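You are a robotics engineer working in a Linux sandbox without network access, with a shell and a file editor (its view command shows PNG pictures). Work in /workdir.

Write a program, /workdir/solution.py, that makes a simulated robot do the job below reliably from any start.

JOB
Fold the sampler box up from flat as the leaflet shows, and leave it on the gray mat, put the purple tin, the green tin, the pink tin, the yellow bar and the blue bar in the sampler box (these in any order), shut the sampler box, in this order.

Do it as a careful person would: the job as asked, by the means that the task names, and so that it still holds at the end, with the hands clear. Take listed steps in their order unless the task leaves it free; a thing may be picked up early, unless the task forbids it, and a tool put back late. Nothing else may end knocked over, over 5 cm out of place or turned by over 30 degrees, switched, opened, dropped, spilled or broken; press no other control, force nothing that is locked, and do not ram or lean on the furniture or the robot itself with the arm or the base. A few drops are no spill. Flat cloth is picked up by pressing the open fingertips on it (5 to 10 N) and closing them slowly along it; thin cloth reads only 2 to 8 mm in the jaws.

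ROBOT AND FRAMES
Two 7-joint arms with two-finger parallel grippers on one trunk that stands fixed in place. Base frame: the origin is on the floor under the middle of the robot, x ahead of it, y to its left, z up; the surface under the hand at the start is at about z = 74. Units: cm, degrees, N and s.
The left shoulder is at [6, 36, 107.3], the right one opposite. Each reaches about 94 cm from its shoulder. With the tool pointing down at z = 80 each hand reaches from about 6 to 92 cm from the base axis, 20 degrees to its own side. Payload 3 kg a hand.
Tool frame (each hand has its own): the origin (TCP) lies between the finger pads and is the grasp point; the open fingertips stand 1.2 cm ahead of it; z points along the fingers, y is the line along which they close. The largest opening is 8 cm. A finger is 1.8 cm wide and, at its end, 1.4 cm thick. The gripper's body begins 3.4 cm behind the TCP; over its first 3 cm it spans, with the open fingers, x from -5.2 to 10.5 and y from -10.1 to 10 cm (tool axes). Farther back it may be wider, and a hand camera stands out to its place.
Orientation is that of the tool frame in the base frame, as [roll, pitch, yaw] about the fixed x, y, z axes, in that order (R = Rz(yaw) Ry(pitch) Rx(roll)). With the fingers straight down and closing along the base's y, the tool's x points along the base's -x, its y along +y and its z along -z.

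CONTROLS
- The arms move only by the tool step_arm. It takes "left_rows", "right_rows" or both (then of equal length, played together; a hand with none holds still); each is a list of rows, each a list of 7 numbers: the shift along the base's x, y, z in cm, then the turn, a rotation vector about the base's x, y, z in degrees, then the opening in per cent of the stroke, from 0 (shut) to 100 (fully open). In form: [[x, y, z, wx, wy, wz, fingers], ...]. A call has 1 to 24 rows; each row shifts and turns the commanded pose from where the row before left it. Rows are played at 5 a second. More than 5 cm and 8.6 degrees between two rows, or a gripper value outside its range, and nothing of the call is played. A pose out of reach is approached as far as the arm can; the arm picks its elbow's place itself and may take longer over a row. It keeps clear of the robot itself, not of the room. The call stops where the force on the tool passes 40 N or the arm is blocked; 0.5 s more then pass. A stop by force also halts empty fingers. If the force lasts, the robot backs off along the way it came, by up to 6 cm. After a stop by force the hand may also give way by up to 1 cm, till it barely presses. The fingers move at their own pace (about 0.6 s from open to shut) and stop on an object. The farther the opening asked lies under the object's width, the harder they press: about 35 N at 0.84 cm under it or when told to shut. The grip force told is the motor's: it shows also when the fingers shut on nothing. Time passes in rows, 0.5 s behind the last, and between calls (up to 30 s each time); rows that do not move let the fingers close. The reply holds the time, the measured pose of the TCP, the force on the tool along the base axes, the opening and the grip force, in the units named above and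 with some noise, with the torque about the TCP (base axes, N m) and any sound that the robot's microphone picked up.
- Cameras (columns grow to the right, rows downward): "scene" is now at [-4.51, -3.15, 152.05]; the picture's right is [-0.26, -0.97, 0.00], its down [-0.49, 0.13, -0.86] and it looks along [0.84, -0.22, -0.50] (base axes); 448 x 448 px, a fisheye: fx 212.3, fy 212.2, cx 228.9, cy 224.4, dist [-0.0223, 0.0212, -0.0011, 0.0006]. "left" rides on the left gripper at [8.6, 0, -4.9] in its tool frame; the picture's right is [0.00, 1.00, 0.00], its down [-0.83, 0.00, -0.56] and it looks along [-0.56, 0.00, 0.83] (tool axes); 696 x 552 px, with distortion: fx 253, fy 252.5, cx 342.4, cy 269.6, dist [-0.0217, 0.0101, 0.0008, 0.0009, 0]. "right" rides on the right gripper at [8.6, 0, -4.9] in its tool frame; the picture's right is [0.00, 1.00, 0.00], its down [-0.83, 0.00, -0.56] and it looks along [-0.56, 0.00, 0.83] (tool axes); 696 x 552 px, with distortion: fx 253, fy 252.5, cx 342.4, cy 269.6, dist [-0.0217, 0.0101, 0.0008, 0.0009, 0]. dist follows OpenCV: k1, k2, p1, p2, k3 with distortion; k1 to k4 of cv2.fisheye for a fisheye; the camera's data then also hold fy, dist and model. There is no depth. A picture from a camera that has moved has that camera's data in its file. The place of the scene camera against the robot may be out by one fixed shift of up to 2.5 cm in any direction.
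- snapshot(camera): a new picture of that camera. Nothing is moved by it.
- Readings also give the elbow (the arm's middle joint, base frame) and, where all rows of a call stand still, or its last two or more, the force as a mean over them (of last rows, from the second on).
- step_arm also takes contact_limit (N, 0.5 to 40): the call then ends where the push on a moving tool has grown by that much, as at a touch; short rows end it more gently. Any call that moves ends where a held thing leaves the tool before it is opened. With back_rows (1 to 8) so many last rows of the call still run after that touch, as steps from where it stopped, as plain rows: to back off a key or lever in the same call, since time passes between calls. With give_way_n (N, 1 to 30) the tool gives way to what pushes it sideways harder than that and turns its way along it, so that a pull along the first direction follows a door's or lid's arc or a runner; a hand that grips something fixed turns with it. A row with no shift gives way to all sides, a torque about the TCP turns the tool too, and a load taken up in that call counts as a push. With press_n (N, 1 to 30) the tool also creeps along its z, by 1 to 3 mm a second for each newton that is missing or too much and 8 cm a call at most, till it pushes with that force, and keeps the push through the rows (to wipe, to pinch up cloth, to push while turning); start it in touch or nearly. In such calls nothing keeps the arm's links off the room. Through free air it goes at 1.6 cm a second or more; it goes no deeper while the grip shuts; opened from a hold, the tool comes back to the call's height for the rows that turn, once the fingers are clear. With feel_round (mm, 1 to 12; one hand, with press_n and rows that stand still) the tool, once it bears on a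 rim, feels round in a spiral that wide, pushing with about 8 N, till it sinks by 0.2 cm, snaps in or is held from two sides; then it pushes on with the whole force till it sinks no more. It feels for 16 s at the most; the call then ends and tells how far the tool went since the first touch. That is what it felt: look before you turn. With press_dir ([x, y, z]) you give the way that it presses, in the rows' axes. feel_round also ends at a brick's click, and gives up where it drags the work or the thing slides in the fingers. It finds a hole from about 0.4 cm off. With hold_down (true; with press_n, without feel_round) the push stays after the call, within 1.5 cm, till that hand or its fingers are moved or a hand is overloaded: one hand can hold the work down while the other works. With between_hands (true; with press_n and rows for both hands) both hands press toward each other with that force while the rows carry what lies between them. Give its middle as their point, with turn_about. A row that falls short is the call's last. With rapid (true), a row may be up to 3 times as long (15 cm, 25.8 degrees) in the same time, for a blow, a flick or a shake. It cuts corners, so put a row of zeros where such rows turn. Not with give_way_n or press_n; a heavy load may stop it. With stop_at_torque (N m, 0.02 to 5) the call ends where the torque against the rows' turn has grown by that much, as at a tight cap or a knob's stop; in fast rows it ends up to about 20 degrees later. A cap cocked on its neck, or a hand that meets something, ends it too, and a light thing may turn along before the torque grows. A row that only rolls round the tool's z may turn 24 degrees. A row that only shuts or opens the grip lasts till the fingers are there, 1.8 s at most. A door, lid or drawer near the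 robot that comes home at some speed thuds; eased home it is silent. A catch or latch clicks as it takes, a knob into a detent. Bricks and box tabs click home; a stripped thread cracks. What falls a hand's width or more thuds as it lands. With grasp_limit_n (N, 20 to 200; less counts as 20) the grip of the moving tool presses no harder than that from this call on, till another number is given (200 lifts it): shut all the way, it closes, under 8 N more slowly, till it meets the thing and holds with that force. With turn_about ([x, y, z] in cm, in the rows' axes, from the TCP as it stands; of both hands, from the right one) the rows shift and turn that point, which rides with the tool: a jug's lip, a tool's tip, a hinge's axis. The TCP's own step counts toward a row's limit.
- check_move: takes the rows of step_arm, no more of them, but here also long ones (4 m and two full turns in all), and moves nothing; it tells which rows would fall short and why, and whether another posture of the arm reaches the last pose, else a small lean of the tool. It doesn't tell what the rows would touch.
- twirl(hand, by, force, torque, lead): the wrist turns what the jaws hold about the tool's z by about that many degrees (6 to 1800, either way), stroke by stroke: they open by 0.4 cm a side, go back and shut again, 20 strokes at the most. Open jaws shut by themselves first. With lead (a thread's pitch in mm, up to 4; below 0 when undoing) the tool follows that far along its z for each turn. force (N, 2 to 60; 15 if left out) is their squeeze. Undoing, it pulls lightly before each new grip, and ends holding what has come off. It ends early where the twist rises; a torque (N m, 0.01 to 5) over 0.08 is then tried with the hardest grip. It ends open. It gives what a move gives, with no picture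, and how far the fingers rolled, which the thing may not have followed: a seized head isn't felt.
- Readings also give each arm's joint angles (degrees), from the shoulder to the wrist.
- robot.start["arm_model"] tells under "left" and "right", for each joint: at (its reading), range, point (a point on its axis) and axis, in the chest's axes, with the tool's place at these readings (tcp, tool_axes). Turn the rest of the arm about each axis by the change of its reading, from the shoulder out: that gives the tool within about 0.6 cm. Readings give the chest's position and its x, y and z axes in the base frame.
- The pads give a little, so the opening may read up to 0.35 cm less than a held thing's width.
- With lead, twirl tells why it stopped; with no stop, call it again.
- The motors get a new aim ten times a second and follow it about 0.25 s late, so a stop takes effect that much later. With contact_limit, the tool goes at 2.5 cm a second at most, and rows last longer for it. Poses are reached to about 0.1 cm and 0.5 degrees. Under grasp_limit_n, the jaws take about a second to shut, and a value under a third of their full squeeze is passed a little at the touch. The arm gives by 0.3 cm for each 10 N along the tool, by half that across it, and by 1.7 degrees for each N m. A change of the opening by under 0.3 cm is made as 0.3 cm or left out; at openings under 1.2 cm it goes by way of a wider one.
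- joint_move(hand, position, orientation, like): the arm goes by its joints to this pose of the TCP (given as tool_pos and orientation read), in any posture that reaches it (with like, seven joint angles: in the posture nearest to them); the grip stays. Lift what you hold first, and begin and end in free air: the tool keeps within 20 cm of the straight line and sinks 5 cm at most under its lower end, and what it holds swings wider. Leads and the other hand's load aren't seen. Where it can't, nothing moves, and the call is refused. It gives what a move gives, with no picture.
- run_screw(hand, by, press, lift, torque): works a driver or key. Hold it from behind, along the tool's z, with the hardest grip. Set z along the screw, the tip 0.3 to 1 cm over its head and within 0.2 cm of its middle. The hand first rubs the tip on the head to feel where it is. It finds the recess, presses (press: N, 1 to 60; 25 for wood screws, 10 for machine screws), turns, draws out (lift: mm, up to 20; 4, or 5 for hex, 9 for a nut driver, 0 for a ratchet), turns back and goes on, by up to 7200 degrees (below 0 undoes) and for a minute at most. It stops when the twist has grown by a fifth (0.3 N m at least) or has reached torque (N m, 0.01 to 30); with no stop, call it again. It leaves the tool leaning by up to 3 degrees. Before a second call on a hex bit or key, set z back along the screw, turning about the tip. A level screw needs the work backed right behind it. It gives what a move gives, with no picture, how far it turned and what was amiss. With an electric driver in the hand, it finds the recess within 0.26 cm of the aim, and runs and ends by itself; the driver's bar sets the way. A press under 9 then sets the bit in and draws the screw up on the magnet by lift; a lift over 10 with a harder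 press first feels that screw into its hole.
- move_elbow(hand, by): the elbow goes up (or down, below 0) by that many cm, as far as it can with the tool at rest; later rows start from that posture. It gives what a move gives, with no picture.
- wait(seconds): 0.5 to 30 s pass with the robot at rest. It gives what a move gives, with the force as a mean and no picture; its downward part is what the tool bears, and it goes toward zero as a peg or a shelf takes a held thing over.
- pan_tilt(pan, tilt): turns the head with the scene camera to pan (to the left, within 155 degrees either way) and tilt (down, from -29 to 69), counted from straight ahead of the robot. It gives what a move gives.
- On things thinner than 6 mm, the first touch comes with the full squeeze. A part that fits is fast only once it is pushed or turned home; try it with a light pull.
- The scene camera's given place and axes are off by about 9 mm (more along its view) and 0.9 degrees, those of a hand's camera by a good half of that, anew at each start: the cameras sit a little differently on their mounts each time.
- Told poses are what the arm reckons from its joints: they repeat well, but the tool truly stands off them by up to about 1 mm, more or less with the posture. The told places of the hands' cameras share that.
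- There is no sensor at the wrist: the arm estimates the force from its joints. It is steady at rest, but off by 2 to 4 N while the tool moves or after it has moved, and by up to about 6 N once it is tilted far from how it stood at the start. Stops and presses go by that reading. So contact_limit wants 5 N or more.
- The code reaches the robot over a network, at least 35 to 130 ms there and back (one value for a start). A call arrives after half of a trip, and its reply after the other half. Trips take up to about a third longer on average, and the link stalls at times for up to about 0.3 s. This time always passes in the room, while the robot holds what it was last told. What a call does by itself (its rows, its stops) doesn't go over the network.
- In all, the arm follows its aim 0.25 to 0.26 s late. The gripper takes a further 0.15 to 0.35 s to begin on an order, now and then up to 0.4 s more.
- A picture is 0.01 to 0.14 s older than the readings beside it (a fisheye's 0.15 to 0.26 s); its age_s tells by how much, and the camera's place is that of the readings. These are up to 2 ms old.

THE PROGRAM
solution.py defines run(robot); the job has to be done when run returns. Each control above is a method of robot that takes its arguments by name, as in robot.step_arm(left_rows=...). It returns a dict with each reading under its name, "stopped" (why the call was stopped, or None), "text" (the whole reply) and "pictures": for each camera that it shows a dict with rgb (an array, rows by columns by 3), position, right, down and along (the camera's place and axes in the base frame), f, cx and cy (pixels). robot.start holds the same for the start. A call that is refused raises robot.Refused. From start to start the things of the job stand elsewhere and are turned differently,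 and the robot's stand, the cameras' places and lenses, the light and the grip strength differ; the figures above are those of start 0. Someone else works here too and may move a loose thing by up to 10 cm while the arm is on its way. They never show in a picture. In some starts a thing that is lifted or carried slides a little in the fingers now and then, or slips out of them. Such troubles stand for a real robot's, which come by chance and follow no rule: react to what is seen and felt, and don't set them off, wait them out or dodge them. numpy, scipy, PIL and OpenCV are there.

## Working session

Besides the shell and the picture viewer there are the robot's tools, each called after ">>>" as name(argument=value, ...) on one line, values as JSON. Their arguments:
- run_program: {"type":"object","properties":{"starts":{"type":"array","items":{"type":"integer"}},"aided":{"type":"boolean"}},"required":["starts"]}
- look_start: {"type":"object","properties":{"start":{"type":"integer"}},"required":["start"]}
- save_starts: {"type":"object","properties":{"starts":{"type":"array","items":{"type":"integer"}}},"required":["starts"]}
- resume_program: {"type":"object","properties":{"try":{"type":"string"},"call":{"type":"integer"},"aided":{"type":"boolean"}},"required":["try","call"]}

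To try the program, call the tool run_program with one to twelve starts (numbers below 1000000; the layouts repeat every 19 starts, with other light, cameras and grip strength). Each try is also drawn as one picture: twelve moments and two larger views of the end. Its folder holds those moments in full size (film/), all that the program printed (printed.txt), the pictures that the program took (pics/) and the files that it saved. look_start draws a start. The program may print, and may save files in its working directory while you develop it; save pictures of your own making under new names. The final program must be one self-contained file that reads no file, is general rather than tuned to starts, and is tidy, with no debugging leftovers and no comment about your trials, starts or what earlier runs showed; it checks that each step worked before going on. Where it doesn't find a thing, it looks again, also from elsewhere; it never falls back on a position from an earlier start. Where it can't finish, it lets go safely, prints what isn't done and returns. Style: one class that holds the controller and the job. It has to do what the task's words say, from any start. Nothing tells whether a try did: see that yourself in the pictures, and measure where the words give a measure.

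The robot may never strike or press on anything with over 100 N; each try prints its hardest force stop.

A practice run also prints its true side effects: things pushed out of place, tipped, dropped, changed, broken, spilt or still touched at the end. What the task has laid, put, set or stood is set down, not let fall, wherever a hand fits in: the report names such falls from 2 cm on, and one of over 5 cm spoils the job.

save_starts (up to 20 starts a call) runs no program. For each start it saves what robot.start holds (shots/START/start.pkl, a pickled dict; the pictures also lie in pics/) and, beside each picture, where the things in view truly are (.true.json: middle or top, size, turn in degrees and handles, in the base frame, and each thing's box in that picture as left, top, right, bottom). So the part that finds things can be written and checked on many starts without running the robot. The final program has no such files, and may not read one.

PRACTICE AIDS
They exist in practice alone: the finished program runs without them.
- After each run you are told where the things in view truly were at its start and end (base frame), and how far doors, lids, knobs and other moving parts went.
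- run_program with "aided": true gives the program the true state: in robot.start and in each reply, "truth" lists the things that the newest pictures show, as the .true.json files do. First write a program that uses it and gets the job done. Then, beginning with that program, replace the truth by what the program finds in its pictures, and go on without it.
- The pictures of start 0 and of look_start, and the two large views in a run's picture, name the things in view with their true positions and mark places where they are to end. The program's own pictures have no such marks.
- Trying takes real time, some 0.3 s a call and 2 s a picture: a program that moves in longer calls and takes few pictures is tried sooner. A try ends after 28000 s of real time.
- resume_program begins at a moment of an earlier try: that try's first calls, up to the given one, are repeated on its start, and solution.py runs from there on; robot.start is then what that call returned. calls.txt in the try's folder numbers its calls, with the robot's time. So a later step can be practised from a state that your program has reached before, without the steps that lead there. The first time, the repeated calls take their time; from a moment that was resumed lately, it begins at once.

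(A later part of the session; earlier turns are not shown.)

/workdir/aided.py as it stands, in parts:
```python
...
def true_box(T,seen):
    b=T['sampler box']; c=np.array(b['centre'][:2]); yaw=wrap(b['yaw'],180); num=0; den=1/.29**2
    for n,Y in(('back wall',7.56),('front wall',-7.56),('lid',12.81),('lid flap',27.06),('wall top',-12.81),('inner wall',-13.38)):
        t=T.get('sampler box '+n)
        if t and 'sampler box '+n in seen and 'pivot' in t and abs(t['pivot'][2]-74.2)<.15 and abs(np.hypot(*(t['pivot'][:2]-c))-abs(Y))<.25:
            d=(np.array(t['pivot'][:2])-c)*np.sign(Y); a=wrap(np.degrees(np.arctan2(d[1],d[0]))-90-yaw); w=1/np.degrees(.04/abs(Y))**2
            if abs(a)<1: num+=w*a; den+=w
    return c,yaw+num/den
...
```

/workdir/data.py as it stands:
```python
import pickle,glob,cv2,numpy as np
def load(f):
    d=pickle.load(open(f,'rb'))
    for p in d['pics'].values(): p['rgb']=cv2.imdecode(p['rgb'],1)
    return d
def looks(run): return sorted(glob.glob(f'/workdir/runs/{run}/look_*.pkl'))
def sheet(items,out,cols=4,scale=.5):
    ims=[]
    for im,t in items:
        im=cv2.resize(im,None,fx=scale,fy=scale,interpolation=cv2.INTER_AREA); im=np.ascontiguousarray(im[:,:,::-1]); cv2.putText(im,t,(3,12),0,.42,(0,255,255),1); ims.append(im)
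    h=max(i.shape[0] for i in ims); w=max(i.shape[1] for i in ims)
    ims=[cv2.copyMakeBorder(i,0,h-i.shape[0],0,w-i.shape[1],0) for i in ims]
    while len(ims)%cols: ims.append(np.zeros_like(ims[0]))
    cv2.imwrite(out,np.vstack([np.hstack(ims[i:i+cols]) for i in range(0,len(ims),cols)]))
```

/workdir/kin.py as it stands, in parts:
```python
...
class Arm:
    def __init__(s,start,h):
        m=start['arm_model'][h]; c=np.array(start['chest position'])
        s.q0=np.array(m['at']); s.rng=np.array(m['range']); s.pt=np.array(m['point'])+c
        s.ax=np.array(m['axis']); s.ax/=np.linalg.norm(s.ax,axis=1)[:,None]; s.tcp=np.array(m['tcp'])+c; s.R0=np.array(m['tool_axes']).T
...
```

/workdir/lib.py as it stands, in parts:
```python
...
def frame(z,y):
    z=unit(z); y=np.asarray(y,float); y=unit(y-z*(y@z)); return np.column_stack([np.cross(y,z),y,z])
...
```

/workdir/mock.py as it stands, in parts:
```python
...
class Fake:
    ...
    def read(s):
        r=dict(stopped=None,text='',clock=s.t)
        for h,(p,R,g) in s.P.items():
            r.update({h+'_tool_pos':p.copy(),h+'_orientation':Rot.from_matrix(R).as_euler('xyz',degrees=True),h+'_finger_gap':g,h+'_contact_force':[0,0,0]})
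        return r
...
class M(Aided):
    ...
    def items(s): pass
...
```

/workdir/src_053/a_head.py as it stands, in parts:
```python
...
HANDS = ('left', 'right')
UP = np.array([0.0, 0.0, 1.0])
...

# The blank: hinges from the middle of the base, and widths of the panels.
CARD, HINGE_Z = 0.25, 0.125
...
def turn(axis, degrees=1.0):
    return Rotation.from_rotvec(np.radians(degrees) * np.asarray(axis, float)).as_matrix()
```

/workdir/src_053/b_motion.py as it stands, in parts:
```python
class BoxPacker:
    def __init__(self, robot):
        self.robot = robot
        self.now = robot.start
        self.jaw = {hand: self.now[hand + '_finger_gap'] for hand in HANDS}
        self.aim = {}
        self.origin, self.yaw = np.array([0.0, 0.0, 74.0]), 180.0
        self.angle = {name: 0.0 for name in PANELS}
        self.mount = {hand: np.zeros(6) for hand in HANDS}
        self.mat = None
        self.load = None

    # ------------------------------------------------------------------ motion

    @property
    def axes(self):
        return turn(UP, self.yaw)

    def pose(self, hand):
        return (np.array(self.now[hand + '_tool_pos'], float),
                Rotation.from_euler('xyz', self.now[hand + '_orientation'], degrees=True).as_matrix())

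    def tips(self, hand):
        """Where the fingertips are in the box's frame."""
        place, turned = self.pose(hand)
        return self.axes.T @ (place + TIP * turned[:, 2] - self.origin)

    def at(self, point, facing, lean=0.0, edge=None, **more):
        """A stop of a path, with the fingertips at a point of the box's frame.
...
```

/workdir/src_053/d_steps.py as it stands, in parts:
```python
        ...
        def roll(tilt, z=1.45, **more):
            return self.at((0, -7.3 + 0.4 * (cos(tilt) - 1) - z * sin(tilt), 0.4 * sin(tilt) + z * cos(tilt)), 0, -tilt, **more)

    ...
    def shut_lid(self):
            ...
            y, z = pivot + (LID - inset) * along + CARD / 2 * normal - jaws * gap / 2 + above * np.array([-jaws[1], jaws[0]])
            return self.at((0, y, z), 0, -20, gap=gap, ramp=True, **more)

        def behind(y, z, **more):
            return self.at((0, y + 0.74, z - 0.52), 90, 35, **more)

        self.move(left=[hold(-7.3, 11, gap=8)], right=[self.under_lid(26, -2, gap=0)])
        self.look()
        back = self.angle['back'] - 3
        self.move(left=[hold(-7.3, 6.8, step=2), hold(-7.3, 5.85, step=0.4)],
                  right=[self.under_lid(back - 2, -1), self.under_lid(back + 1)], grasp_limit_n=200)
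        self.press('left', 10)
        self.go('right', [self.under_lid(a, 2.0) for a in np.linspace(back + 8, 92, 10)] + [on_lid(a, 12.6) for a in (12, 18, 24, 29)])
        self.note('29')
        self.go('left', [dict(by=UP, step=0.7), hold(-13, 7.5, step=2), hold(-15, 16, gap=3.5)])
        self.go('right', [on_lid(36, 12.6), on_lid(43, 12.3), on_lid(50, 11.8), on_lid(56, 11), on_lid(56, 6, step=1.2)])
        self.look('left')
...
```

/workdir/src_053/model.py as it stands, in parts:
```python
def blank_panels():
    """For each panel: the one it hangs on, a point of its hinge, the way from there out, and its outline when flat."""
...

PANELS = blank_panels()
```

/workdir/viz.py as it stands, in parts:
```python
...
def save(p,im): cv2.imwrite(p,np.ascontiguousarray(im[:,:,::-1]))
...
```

View /workdir/pics/t.png

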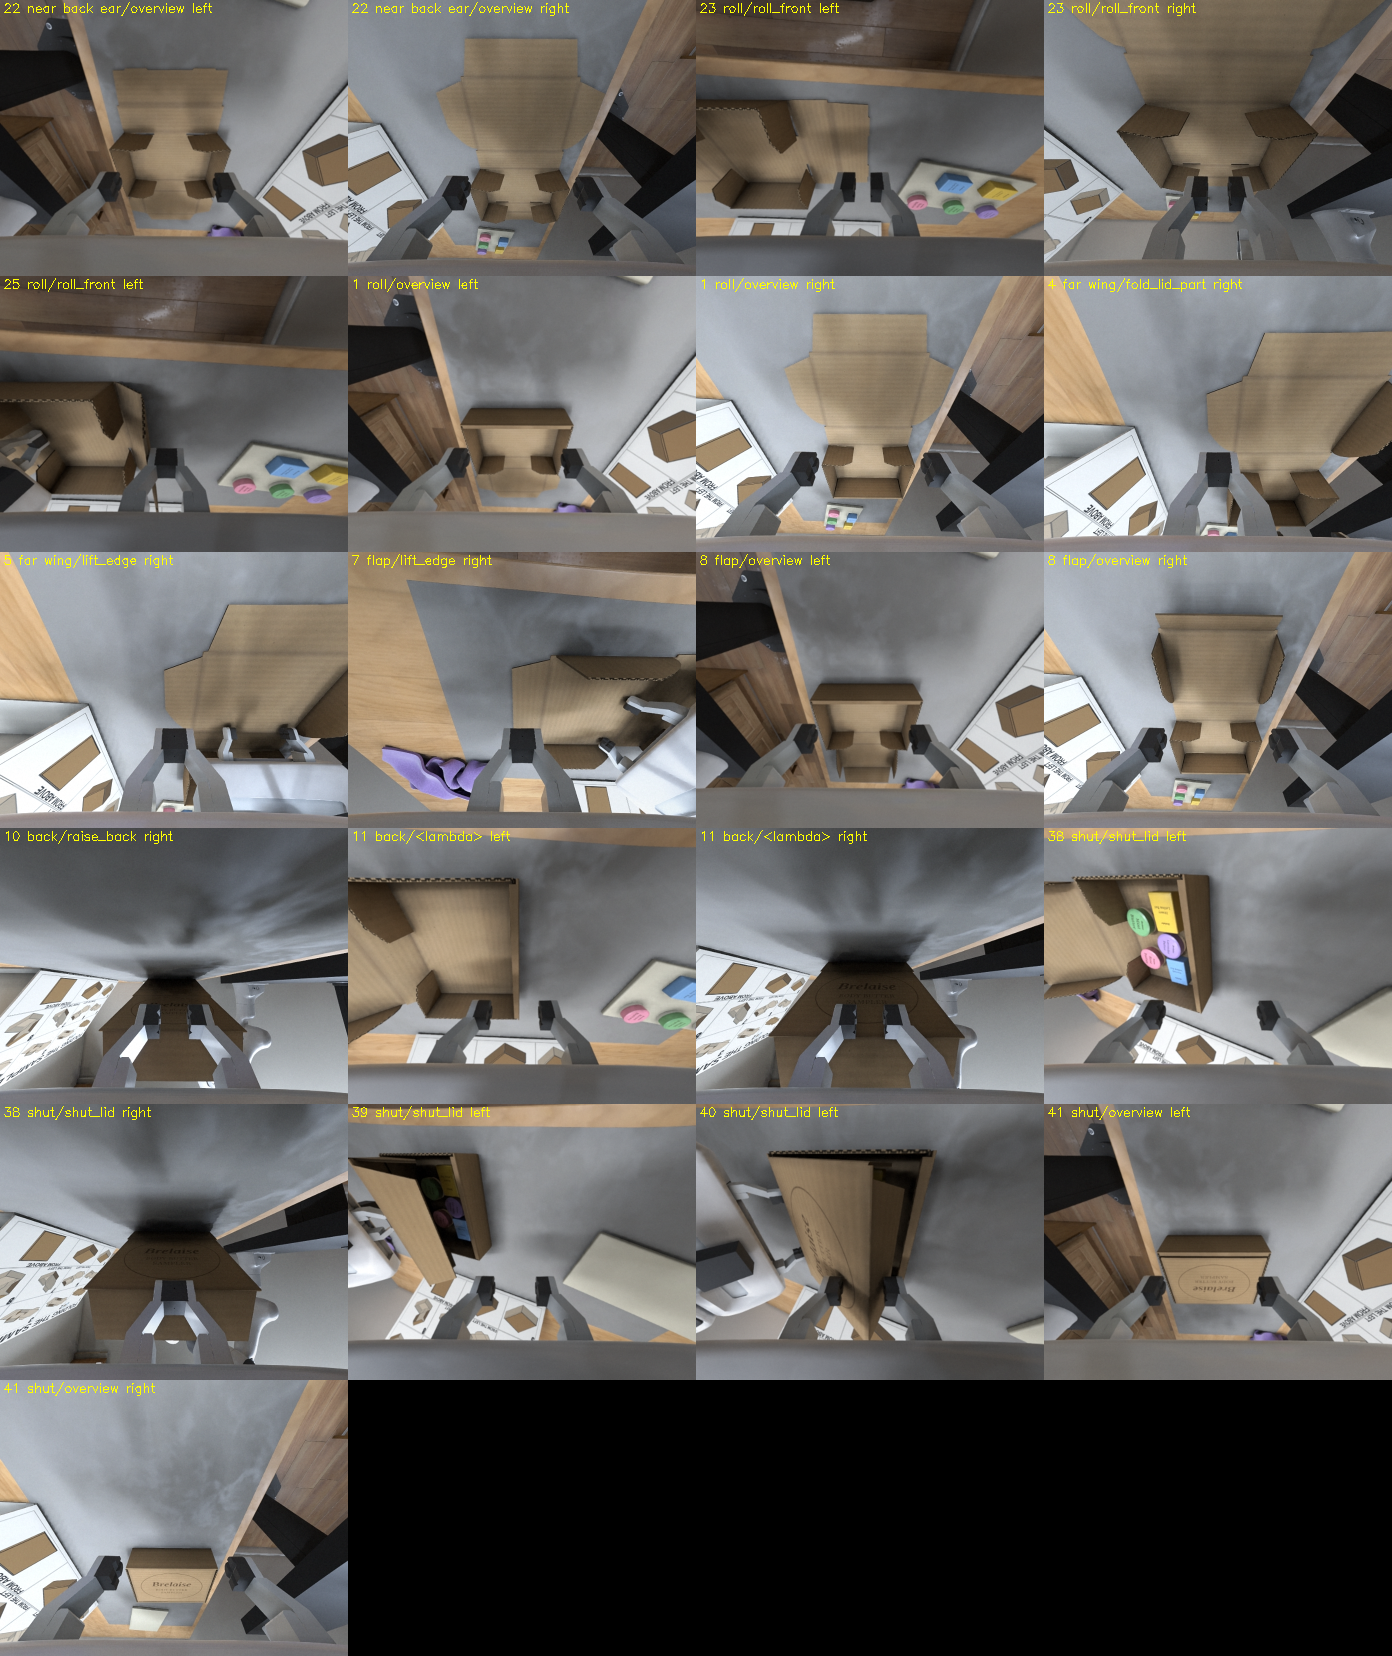

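```bash
cd /workdir && cat dev.py | head -60; python3 - <<'E'
import sys; sys.path.insert(0,'/workdir')
from data import *; import viz
L=looks('046_start16')
d=load(L[12]); a=d['pics']['right']['rgb']; d=load(looks('046_start0')[10]); b=list(d['pics'].values())[0]['rgb']
def w(a):
    a=cv2.GaussianBlur(a.astype(np.float32),(0,0),.8); v=(a[...,0]-a[...,2])/(a.sum(2)+15); return np.repeat(np.clip((v+.08)*750,0,255).astype(np.uint8)[...,None],3,2)
viz.save('pics/t.png',np.vstack([np.hstack([a,w(a)]),np.hstack([b,w(b)])]))
E
```

```text
import numpy as np
from job import *
SH={'back wall':'BW','left back ear':'LBE','left side':'LS','lid':'LID','left lid wing':'LW','right back ear':'RBE','front wall':'FW','wall top':'WT','left front ear':'LFE','inner wall':'IW','right lid wing':'RW','right side':'RS','right front ear':'RFE','lid flap':'FL'}
def hand_boxes(g):
    return [((-.9,g/2,-.7),(.9,g/2+1.4,1.2)),((-.9,-g/2-1.4,-.7),(.9,-g/2,1.2)),((-1,g/2,-3.4),(1,g/2+2.7,-.7)),((-1,-g/2-2.7,-3.4),(1,-g/2,-.7)),
      ((-2.2,-10.3,-10.5),(2.2,10.3,-3.4)),((-5.2,-1.6,-8.2),(-2,1.6,-4.7)),((2,-2.2,-8.4),(10.7,2.2,-4.6)),((-4.2,-4.2,-30),(4.2,4.2,-10.5))]
def cloud(g):
    P=[]
    for a,b in hand_boxes(g):
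        ax=[np.linspace(a[i],b[i],max(2,int((b[i]-a[i])/1.2)+1)) for i in range(3)]
        Q=np.stack(np.meshgrid(*ax),-1).reshape(-1,3); P.append(Q[(np.isclose(Q,a)|np.isclose(Q,b)).any(1)])
    return np.vstack(P)
CL={}
def clear(pa,Ra,ga,pb,Rb,gb):
    k=round(ga); P=CL.setdefault(k,None)
    if P is None: P=CL[k]=cloud(k)
    Q=(P@Ra.T+pa-pb)@Rb
    return min(np.linalg.norm(np.maximum(0,np.maximum(np.array(a)-Q,Q-np.array(b))),axis=1).min() for a,b in hand_boxes(gb))
class DevMixin:
    quiet=False
    def init_dev(s):
        s.T={}; s.seen=[]; s.upd(s.robot.start); s.ncall=0
        for h in HANDS: s.jaw[h]=min(8.0,round(s.now[h+'_finger_gap'],1))
    def upd(s,r):
        if r.get('truth'): s.seen=[t['name'] for t in r['truth']]
        for t in r.get('truth',[]): s.T[t['name']]=t
    def setbox(s):
        b=s.T['sampler box']; s.origin=np.array([b['centre'][0],b['centre'][1],74.0]); s.axes=turn(UP,b['yaw'])
    def play(s,rows,options):
        S={h:list(s.pose(h))+[s.now[h+'_finger_gap']] for h in HANDS}; m=99
        if np.linalg.norm(S['left'][0]-S['right'][0])<60:
          for i in range(len(next(iter(rows.values())))):
            for h in HANDS:
                if h+'_rows' in rows:
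                    r=rows[h+'_rows'][i]; S[h]=[S[h][0]+r[:3],turn(r[3:6],1)@S[h][1],r[6]*.08]
            if np.linalg.norm(S['left'][0]-S['right'][0])<28: m=min(m,clear(*S['left'],*S['right']))
        if m<1.0: print('  !! hand clearance %.1f'%m)
        super().play(rows,options); s.upd(s.now)
        if s.now['stopped']: print('  STOP',s.now['stopped'])
        for l in s.now['text'].split('\n'):
            if 'sound' in l or 'hear' in l or 'click' in l: print('  SOUND',l)
            elif 'short' in l or 'reach' in l or 'robot' in l: print('  NOTE',l[:260])
    def wait(s,t):
        super().wait(t); s.upd(s.now)
    def snap(s,c):
        r=s.robot.snapshot(camera=c); s.upd(r); return r['pictures'][c]
    def st(s,tag='',only=None,hands=HANDS):
        b=s.T['sampler box']; d=s.axes.T@(np.array(b['centre'])-s.origin)
        a=' '.join(f"{SH[n[12:]]}={s.T[n]['now']:.0f}"+('' if n in s.seen else '?') for n in sorted(s.T if only else s.seen) if n[12:] in SH and (SH[n[12:]] in only if only else abs(s.T[n]['now'])>1.5))
        f=lambda h:h[0].upper()+' '+' '.join(f'{v:.1f}' for v in s.local(h))+' F '+' '.join(f'{v:.0f}' for v in s.axes.T@np.array(s.now[h+'_contact_force']))+' g%.1f'%s.now[h+'_finger_gap']
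        print(f"{tag} t={s.now['clock']:.0f} box {d[0]:.1f} {d[1]:.1f} {d[2]:.1f} y{wrap(b['yaw'],180):.0f} t{b['tilt']}|",' | '.join(f(h) for h in hands),'|',a)
```

View /workdir/pics/t.png

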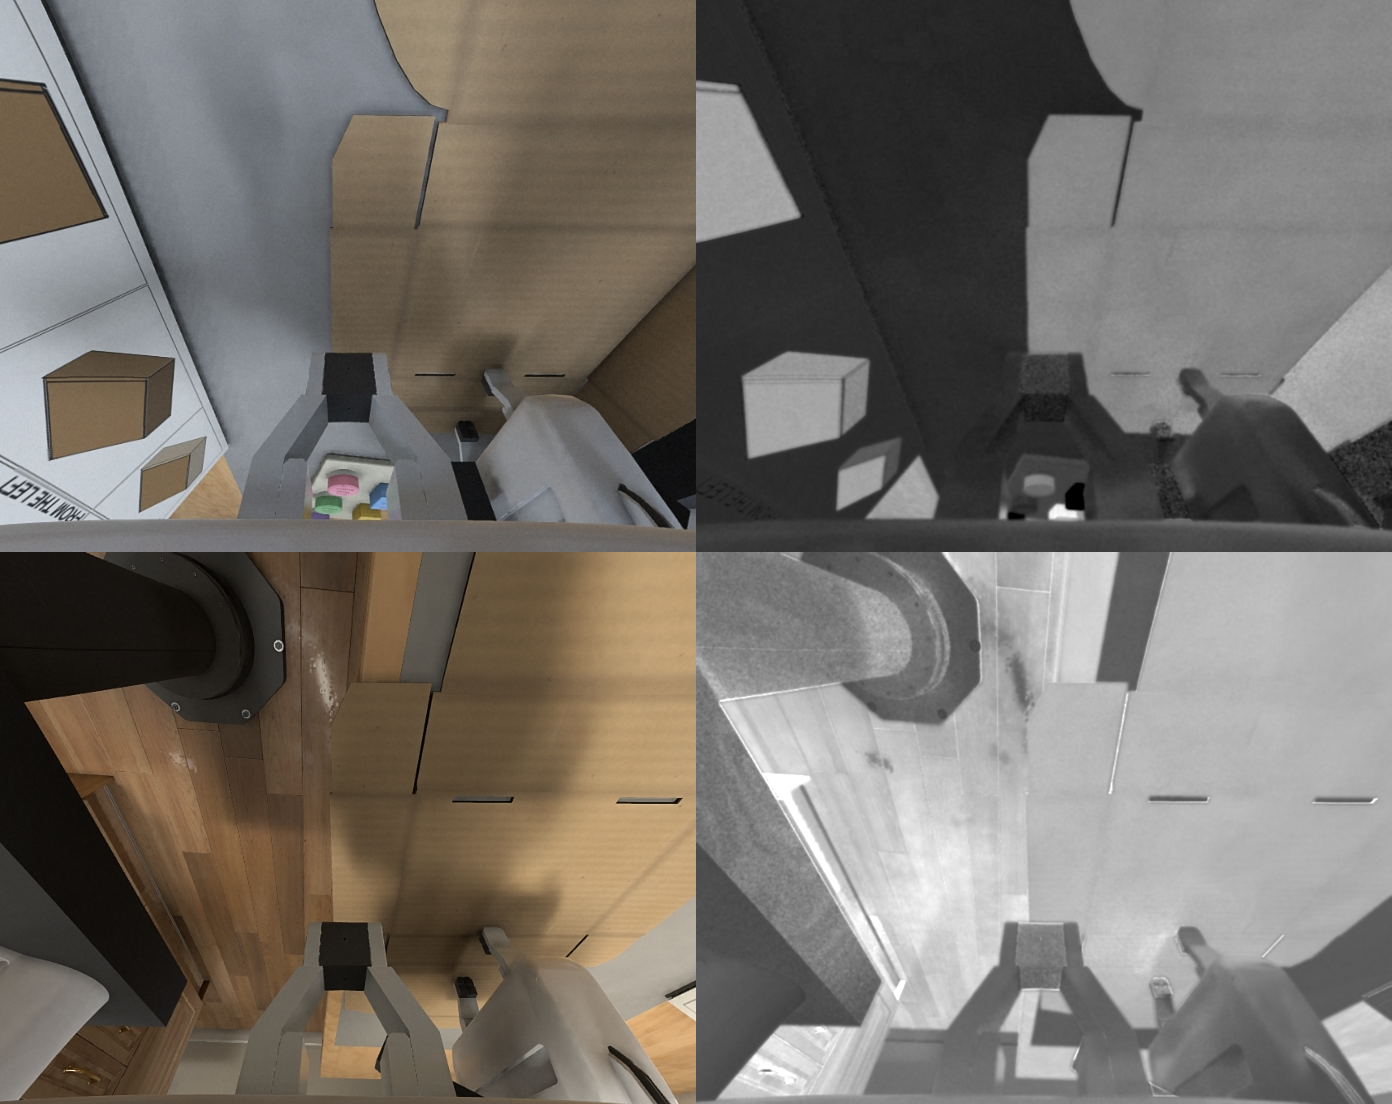

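```bash
cd /workdir && python3 - <<'E'
p='src/model.py'; s=open(p).read()
s=s[:s.index("PANELS = blank_panels()")]+'''def outline_marks():
    """Points along the panels' outlines when flat, each with its panel and its ways along the edge and outward."""
    marks = []
    for index, (*_, outline) in enumerate(PANELS.values()):
        corners = np.array(outline, np.float32)
        sense = np.sign(cv2.contourArea(corners, oriented=True))
        for start, end in zip(corners, np.roll(corners, -1, 0)):
            length = np.linalg.norm(end - start)
            x, y = (end - start) / length
            marks += [(index, (*(start + s * np.array([x, y])), 0), (x, y, 0), (sense * y, -sense * x, 0))
                      for s in np.arange(0.4, length - 0.3, 0.5)]
    return [np.array(column) for column in zip(*marks)]


def panel_chart():
    """The flat blank drawn at 20 pixels a cm around the pixel (700, 700), each panel in its number; -1 is beside it."""
    chart = np.full((1400, 1400), -1, np.int16)
    for index, (*_, outline) in enumerate(PANELS.values()):
        cv2.fillPoly(chart, [np.int32(np.round(np.array(outline) * 20 + 700))], index)
    return chart


PANELS = blank_panels()
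HINGES = list(PANELS)[1:]
MARK_PANEL, MARK_PLACE, MARK_ALONG, MARK_OUT = outline_marks()
CHART = panel_chart()
'''
open(p,'w').write(s)
p='src/a_head.py'; s=open(p).read()
s=s.replace("# The blank: hinges","# The mat: its height and half its depth and width.\nMAT_Z, MAT_HALF = 74.04, np.array([19.5, 44.5])\n\n# The blank: hinges")
open(p,'w').write(s)
p='src/b_motion.py'; s=open(p).read()
old=s[:s.index("    def pose(self")]
new='''class BoxPacker:
    def __init__(self, robot):
        self.robot = robot
        self.now = robot.start
        self.jaw = {hand: self.now[hand + '_finger_gap'] for hand in HANDS}
        self.aim = {}
        self.load = None
        self.mat = None
        self.state = {'x': 0.0, 'y': 0.0, 'yaw': 180.0, **dict.fromkeys(HINGES + MOUNTS['left'] + MOUNTS['right'], 0.0)}

    @property
    def origin(self):
        return np.array([self.state['x'], self.state['y'], MAT_Z])

    @property
    def axes(self):
        return turn(UP, self.state['yaw'])

    # ------------------------------------------------------------------ motion

'''
s=s.replace(old,new); open(p,'w').write(s)
p='src/model.py'; s=open(p).read()
s+='''
# What is fitted to the pictures besides the hinges' angles: the box's pose and how each camera sits on its mount.
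POSE = ['x', 'y', 'yaw']
MOUNTS = {hand: [f'{hand} {kind} {axis}' for kind in ('shift', 'tilt') for axis in 'xyz'] for hand in HANDS}
'''
open(p,'w').write(s)
p='src/d_steps.py'; s=open(p).read()
s=s.replace("self.yaw","self.state['yaw']").replace("self.angle['back']","self.state['back']"); open(p,'w').write(s)
E
cat > src/c_vision.py <<'E'
    # ------------------------------------------------------------------ seeing

    def view(self, hand):
        """A new picture, with how warm and how light it is: card is warm and the mat is not, whatever the shade."""
        view = dict(self.robot.snapshot(camera=hand)['pictures'][hand], hand=hand)
        view['hands'] = {each: (*self.pose(each), self.now[each + '_finger_gap']) for each in HANDS}
        rgb = cv2.GaussianBlur(view['rgb'].astype(np.float32), (0, 0), 0.8)
        total = rgb.sum(2) + 15
        view['tone'] = np.dstack([(rgb[..., 0] - rgb[..., 2]) / total, np.log(total)])
        return view

    def camera(self, view, state=None):
        """The place and axes of a view's camera, corrected for how it sits on its mount."""
        mount = np.array([(state or self.state)[name] for name in MOUNTS[view['hand']]])
        axes = np.column_stack([view['right'], view['down'], view['along']])
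        return view['position'] + axes @ mount[:3], axes @ turn(mount[3:])

    def project(self, view, points, state=None):
        """Pixels of points of the base frame; those outside the field of view go far off the picture."""
        eye, axes = self.camera(view, state)
        local = (points - eye) @ axes
        x, y = np.moveaxis(local[..., :2] / np.maximum(local[..., 2:], 1e-3), -1, 0)
        k1, k2, p1, p2, k3 = view['dist']
        r2 = np.minimum(x * x + y * y, 5.0)
        scale = 1 + r2 * (k1 + r2 * (k2 + r2 * k3))
        x, y = x * scale + 2 * p1 * x * y + p2 * (r2 + 2 * x * x), y * scale + 2 * p2 * x * y + p1 * (r2 + 2 * y * y)
        pixels = np.stack([view['cx'] + view['f'] * x, view['cy'] + view['fy'] * y], -1)
        return np.where((r2 < 5.0)[..., None], pixels, -1e3)

    def shown(self, view, points):
        """Which points are in the picture and not behind a hand."""
        pixels, eye = self.project(view, points), self.camera(view)[0]
        free = ((pixels > 4) & (pixels < np.array(view['rgb'].shape[1::-1]) - 5)).all(-1)
        for hand, (place, turned, gap) in view['hands'].items():
            boxes = [((-2.9, -11, -11), (2.9, 11, -2.9))]
            for side in (1, -1):
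                boxes += [((-1.3, side * (gap / 2 - 0.3), -3.4), (1.3, side * (gap / 2 + 1.8), 1.6)),
                          ((-1.4, side * (gap / 2 - 0.3), -3.4), (1.4, side * (gap / 2 + 3.2), -0.4))]
            if hand != view['hand']:
                boxes += [((-5.8, -2.8, -9), (11.3, 2.8, -4)), ((-5.5, -5.5, -35), (5.5, 5.5, -10))]
            start, rays = (eye - place) @ turned, (points - eye) @ turned + 1e-9
            for corner, opposite in boxes:
                one, other = (corner - start) / rays, (opposite - start) / rays
                free &= np.maximum(np.minimum(one, other).max(-1), 0) > np.minimum(np.maximum(one, other).min(-1), 1)
        return free

    def on_mat(self, points, margin=0.0):
        return (np.abs(points[..., :2] - self.mat) < MAT_HALF - margin).all(-1)

    @staticmethod
    def sample(image, pixels):
        return cv2.remap(image, pixels.astype(np.float32), None, cv2.INTER_LINEAR, borderMode=cv2.BORDER_REPLICATE)

    @staticmethod
    def frames(state):
        """For each panel, the turn and the shift that take it from the flat blank to its place in the base frame."""
        frames = {None: (turn(UP, state['yaw']), np.array([state['x'], state['y'], MAT_Z + HINGE_Z]))}
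        for name, (parent, hinge, out, _) in PANELS.items():
            fold, hinge, (turned, shift) = turn([out[1], -out[0], 0], state.get(name, 0.0)), np.array([*hinge, 0]), frames[parent]
            frames[name] = turned @ fold, shift + turned @ (hinge - fold @ hinge)
        return [np.array(column) for column in zip(*map(frames.get, PANELS))]

    @staticmethod
    def first_hit(frames, eye, points):
        """For the rays from the eye through the points: the panel that each meets (or -1), and how far along."""
        turned, shift = frames
        start = np.einsum('pij,pi->pj', turned, eye - shift)[:, None]
        rays = (points - eye) @ turned
        reach = -start[..., 2] / (rays[..., 2] + 1e-9)
        cell = np.clip((start + reach[..., None] * rays)[..., :2] * 20 + 700.5, 0, 1399).astype(int)
        reach[(CHART[cell[..., 1], cell[..., 0]] != np.arange(len(turned))[:, None]) | (reach < 0)] = np.inf
        return np.where(np.isfinite(reach.min(0)), reach.argmin(0), -1), reach.min(0)

    def edges(self, view, state):
        """The marks of the panels' outlines that should show as edges, and what lies behind them."""
        frames, eye = self.frames(state), self.camera(view, state)[0]
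        turned, shift = frames[0][MARK_PANEL], frames[1][MARK_PANEL]
        place, along, out = (np.einsum('nij,nj->ni', turned, flat) for flat in (MARK_PLACE, MARK_ALONG, MARK_OUT))
        place, normal = place + shift, turned[..., 2]
        distance = np.linalg.norm(place - eye, axis=1)
        across = np.cross(along, place - eye)
        across *= (np.sign((across * out).sum(1)) / np.linalg.norm(across, axis=1))[:, None]
        step = across * np.maximum(0.3, distance / 90)[:, None]
        (inside, _), (behind, depth) = (self.first_hit(frames, eye, place + way * step) for way in (-1, 1))
        depth = (depth - 1) * distance
        alike = (behind >= 0) & (np.abs((frames[0][behind, :, 2] * normal).sum(1)) > 0.85)
        keep = (inside == MARK_PANEL) & ~alike & (depth > -0.8) & self.shown(view, place)
        crease = depth < 0
        face = np.where(crease, np.sign(((eye - place) * normal).sum(1)), np.sign((across * normal).sum(1)))
        flat = MARK_PLACE + CARD / 2 * (face[:, None] * UP - crease[:, None] * MARK_OUT)
        ray = place + step - eye
        ground = eye + ray * ((MAT_Z - eye[2]) / np.minimum(ray[:, 2], -1e-6))[:, None]
        before_mat = (behind < 0) & (self.on_mat(ground, 0.8) if self.mat is not None else True)
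        pixel = self.project(view, place, state)
        tangent, outward = (self.project(view, place + 0.05 * way, state) - pixel for way in (along, across))
        way = tangent[:, ::-1] * [1, -1] / (np.linalg.norm(tangent, axis=1)[:, None] + 1e-9)
        zoom = (way * outward).sum(1) / 0.05
        edges = dict(panel=MARK_PANEL, flat=flat, way=way * np.sign(zoom)[:, None], zoom=np.abs(zoom), before_mat=before_mat)
        return {key: value[keep & (np.linalg.norm(tangent, axis=1) > 0.1)] for key, value in edges.items()}

    def edge_pixels(self, view, edges, state):
        turned, shift = self.frames(state)
        return self.project(view, np.einsum('nij,nj->ni', turned[edges['panel']], edges['flat']) + shift[edges['panel']], state)

    def match(self, view, state, reach):
        """Looks for each edge within `reach` of its place, and adds how far off (pixels) and how clear (0 to 1) it is."""
        edges = self.edges(view, state)
        if not len(edges['panel']):
            return dict(edges, pixel=np.zeros((0, 2)), off=np.zeros(0), clear=np.zeros(0))
        pixel, way, parts = self.edge_pixels(view, edges, state), edges['way'][:, None], np.linspace(-1, 1, 41)
        offsets = np.maximum(reach * edges['zoom'], 2.0)[:, None] * parts
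        line = pixel[:, None] + offsets[..., None] * way
        warmer, lighter = np.moveaxis(self.sample(view['tone'], line - 1.5 * way) - self.sample(view['tone'], line + 1.5 * way), -1, 0)
        strength = np.where(edges['before_mat'][:, None], np.maximum(warmer, 0) / 0.12, np.hypot(warmer / 0.1, lighter / 0.4))
        best = (np.tanh(strength) * (1 - 0.4 * parts ** 2)).argmax(1)[:, None]
        peak, middle = np.take_along_axis(strength, best, 1), np.take_along_axis(offsets, best, 1)
        weight = np.maximum(strength - 0.6 * peak, 0) * (np.abs(offsets - middle) < 3) + 1e-9
        return dict(edges, pixel=pixel, off=(weight * offsets).sum(1) / weight.sum(1), clear=np.clip(1.5 * peak[:, 0] - 0.3, 0, 1))

    def fit(self, views, state, play, reaches=(1.2, 0.8, 0.5, 0.3, 0.2, 0.2)):
        """Moves the outlines onto the pictures' edges; `play` names what may change, and by about how much."""
        names, prior = list(play), state
        stiff = 1 / np.array(list(play.values())) ** 2
        for reach in reaches:
            slopes, offs, noises, weights = [], [], [], []
            for view in views:
                edges = self.match(view, state, reach)
                moved = [self.edge_pixels(view, edges, {**state, name: state[name] + 0.01}) - edges['pixel'] for name in names]
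                slopes.append((np.array(moved) * edges['way']).sum(2).T / 0.01)
                offs.append(edges['off'])
                noises.append(0.6 + 0.03 * edges['zoom'] + 0.25 * (reach - 0.2) * edges['zoom'])
                weights.append(edges['clear'] * np.where(edges['before_mat'], 0.3, 0.06))
            slope, off, noise, weight = map(np.concatenate, (slopes, offs, noises, weights))
            strain, change = np.array([state[name] - prior[name] for name in names]), np.zeros(len(names))
            for _ in range(6):
                trust = weight / noise ** 2 / (1 + ((off - slope @ change) / (2 * noise)) ** 2) ** 2
                change = np.linalg.solve(slope.T * trust @ slope + np.diag(stiff), slope.T @ (trust * off) - stiff * strain)
            state = {**state, **{name: state[name] + step for name, step in zip(names, change)}}
        return state

E
cat > vis.py <<'E'
"""Offline harness for the vision part."""
import sys,time; sys.path.insert(0,'/workdir')
from data import *
import packer
from packer import *
TN={'back wall':'back','left back ear':'far back ear','left side':'far side','lid':'lid','left lid wing':'far wing','right back ear':'near back ear','front wall':'front','wall top':'top','left front ear':'far front ear','inner wall':'inner','right lid wing':'near wing','right side':'near side','right front ear':'near front ear','lid flap':'flap'}
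class Fake:
    def __init__(s,d): s.set(d); s.start=d['now']
    def set(s,d): s.d=d
    def snapshot(s,camera): return dict(pictures={camera:s.d['pics'][camera]})
def make(d):
    return BoxPacker(Fake(d))
def views(s,d,hands=HANDS):
    s.robot.set(d); s.now=d['now']; return [s.view(h) for h in hands if h in d['pics']]
def truth(d):
    from aided import true_box
    c,yaw=true_box(d['T'],d['seen'])
    return dict(x=c[0],y=c[1],yaw=yaw,**{TN[n[12:]]:t['now'] for n,t in d['T'].items() if n[12:] in TN})
def true_mat(run):
    T=pickle.load(open(looks(run)[0],'rb'))['T']['gray mat']; return np.array(T.get('top',T.get('centre'))[:2])
def draw(s,v,state,reach=.3,z=1):
    e=s.match(v,state,reach); im=cv2.resize(v['rgb'],None,fx=z,fy=z,interpolation=cv2.INTER_CUBIC)
    for p,m,c in zip(e['pixel'],e['before_mat'],e['clear']):
        cv2.circle(im,tuple(np.int32((p+.5)*z*8-4)),10,((0,255,0) if m else (0,200,255)) if c>.5 else (255,0,0),-1,cv2.LINE_AA,3)
    return im
E
python3 build.py; python3 - <<'E'
from vis import *
for run in ('046_start16','046_start0','046_start11'):
    L=[load(f) for f in looks(run)[:12]]; L=[d for d in L if d['tag']=='survey/survey'][1:]
    s=make(L[0]); s.mat=true_mat(run); V=sum((views(s,d) for d in L),[]); T=truth(L[0]); st={**s.state,**T}
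    t=time.time()
    play={'x':2,'y':2,'yaw':2,**{n:.5 for n in MOUNTS['left']+MOUNTS['right']}}
    st=s.fit(V,st,play,(2,1.5,1,.6,.4,.2,.2,.2))
    print(run,'%.1fs'%(time.time()-t),[round(st[k]-T[k],2) for k in POSE],[np.round([st[n] for n in MOUNTS[h]],2) for h in HANDS])
    s.state=st
    for v in V:
        e=s.match(v,st,.3); m=e['before_mat']&(e['clear']>.5); print('  ',len(m),m.sum(),'off px mean %.2f sd %.2f'%(e['off'][m].mean(),e['off'][m].std()))
    if run=='046_start16': sheet([(draw(s,v,st),'') for v in V],'pics/t.png',2,1)
E
```

```text
046_start16 0.2s [np.float64(-0.08), np.float64(-0.05), np.float64(-0.24)] [array([ 0.28,  0.22, -1.02,  0.31, -0.1 ,  0.13]), array([-0.01,  0.15,  0.4 ,  0.04, -0.23, -0.05])]
   254 178 off px mean -0.02 sd 0.94
   287 188 off px mean -0.22 sd 0.93
   189 131 off px mean -0.09 sd 1.09
   210 147 off px mean -0.17 sd 1.07
046_start0 0.2s [np.float64(0.13), np.float64(0.09), np.float64(0.24)] [array([-0.22, -0.43, -0.04,  0.18,  0.24, -0.46]), array([ 0.03, -0.13,  0.6 ,  0.03, -0.04,  0.07])]
   280 198 off px mean -0.06 sd 0.88
   287 185 off px mean -0.10 sd 0.77
   184 132 off px mean 0.02 sd 1.14
   211 148 off px mean -0.19 sd 0.97
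046_start11 0.2s [np.float64(0.17), np.float64(-0.12), np.float64(0.19)] [array([ 0.18,  0.08,  0.67,  0.01,  1.03, -0.28]), array([-0.15,  0.67,  0.44,  0.16, -0.31, -0.15])]
   283 202 off px mean -0.01 sd 0.98
   267 184 off px mean -0.21 sd 0.85
   173 131 off px mean 0.19 sd 1.10
   207 147 off px mean -0.30 sd 1.19
```

View /workdir/pics/t.png

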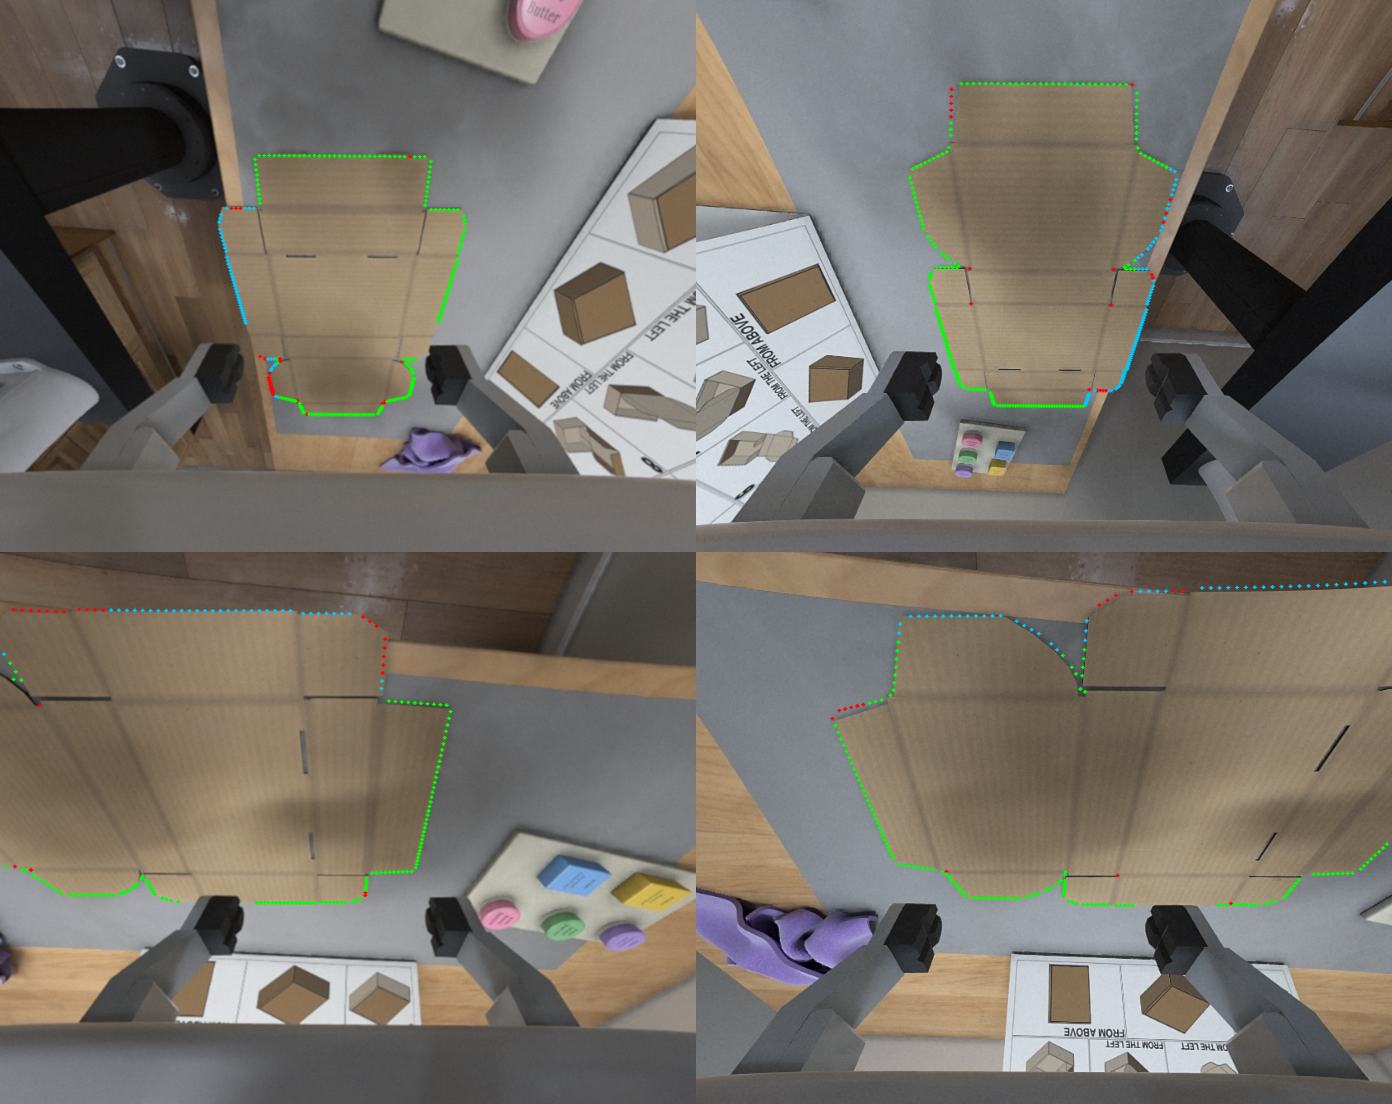

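```bash
cd /workdir && cat >> vis.py <<'E'
def calibrated(run,extra=True):
    L=[load(f) for f in looks(run)[:12]]; L=[d for d in L if d['tag']=='survey/survey'][1:]
    s=make(L[0]); s.mat=true_mat(run); V=sum((views(s,d) for d in L),[]); T=truth(L[0])
    s.state=s.fit(V,{**s.state,**T},{'x':2,'y':2,'yaw':2,**{n:.5 for n in MOUNTS['left']+MOUNTS['right']}},(2,1.5,1,.6,.4,.2,.2,.2))
    return s,V,T
E
python3 - <<'E'
from vis import *; import viz
d=load(looks('046_start16')[7])
for n,t in d['T'].items():
    if 'sampler' in n: print(n[12:],t.get('size'),end='; ')
ims=[]
for run in ('046_start16','046_start11'):
    s,V,T=calibrated(run)
    X,Y=np.meshgrid(np.arange(-15.5,15.5,1/30),np.arange(-20,33,1/30)); P=s.origin+np.stack([X,Y,X*0+.25],-1)@s.axes.T
    A=s.sample(V[0]['rgb'],s.project(V[0],P)); B=s.sample(V[1]['rgb'],s.project(V[1],P))
    im=np.where((Y<0)[...,None],A,B).copy()
    for n,(*_,o) in PANELS.items():
        for p in o: cv2.circle(im,(int((p[0]+15.5)*30),int((p[1]+20)*30)),2,(255,0,0),-1)
    ims.append(im[:,:600])
viz.save('pics/t.png',np.hstack(ims))
E
```

```text
 [18.2, 15.1, 0.2]; inside [15.6, 11.6]; back wall None; lid None; right back ear None; left back ear None; right side None; right lid wing None; left side None; left lid wing None; lid flap None; inner wall None; wall top None; front wall None; 
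```

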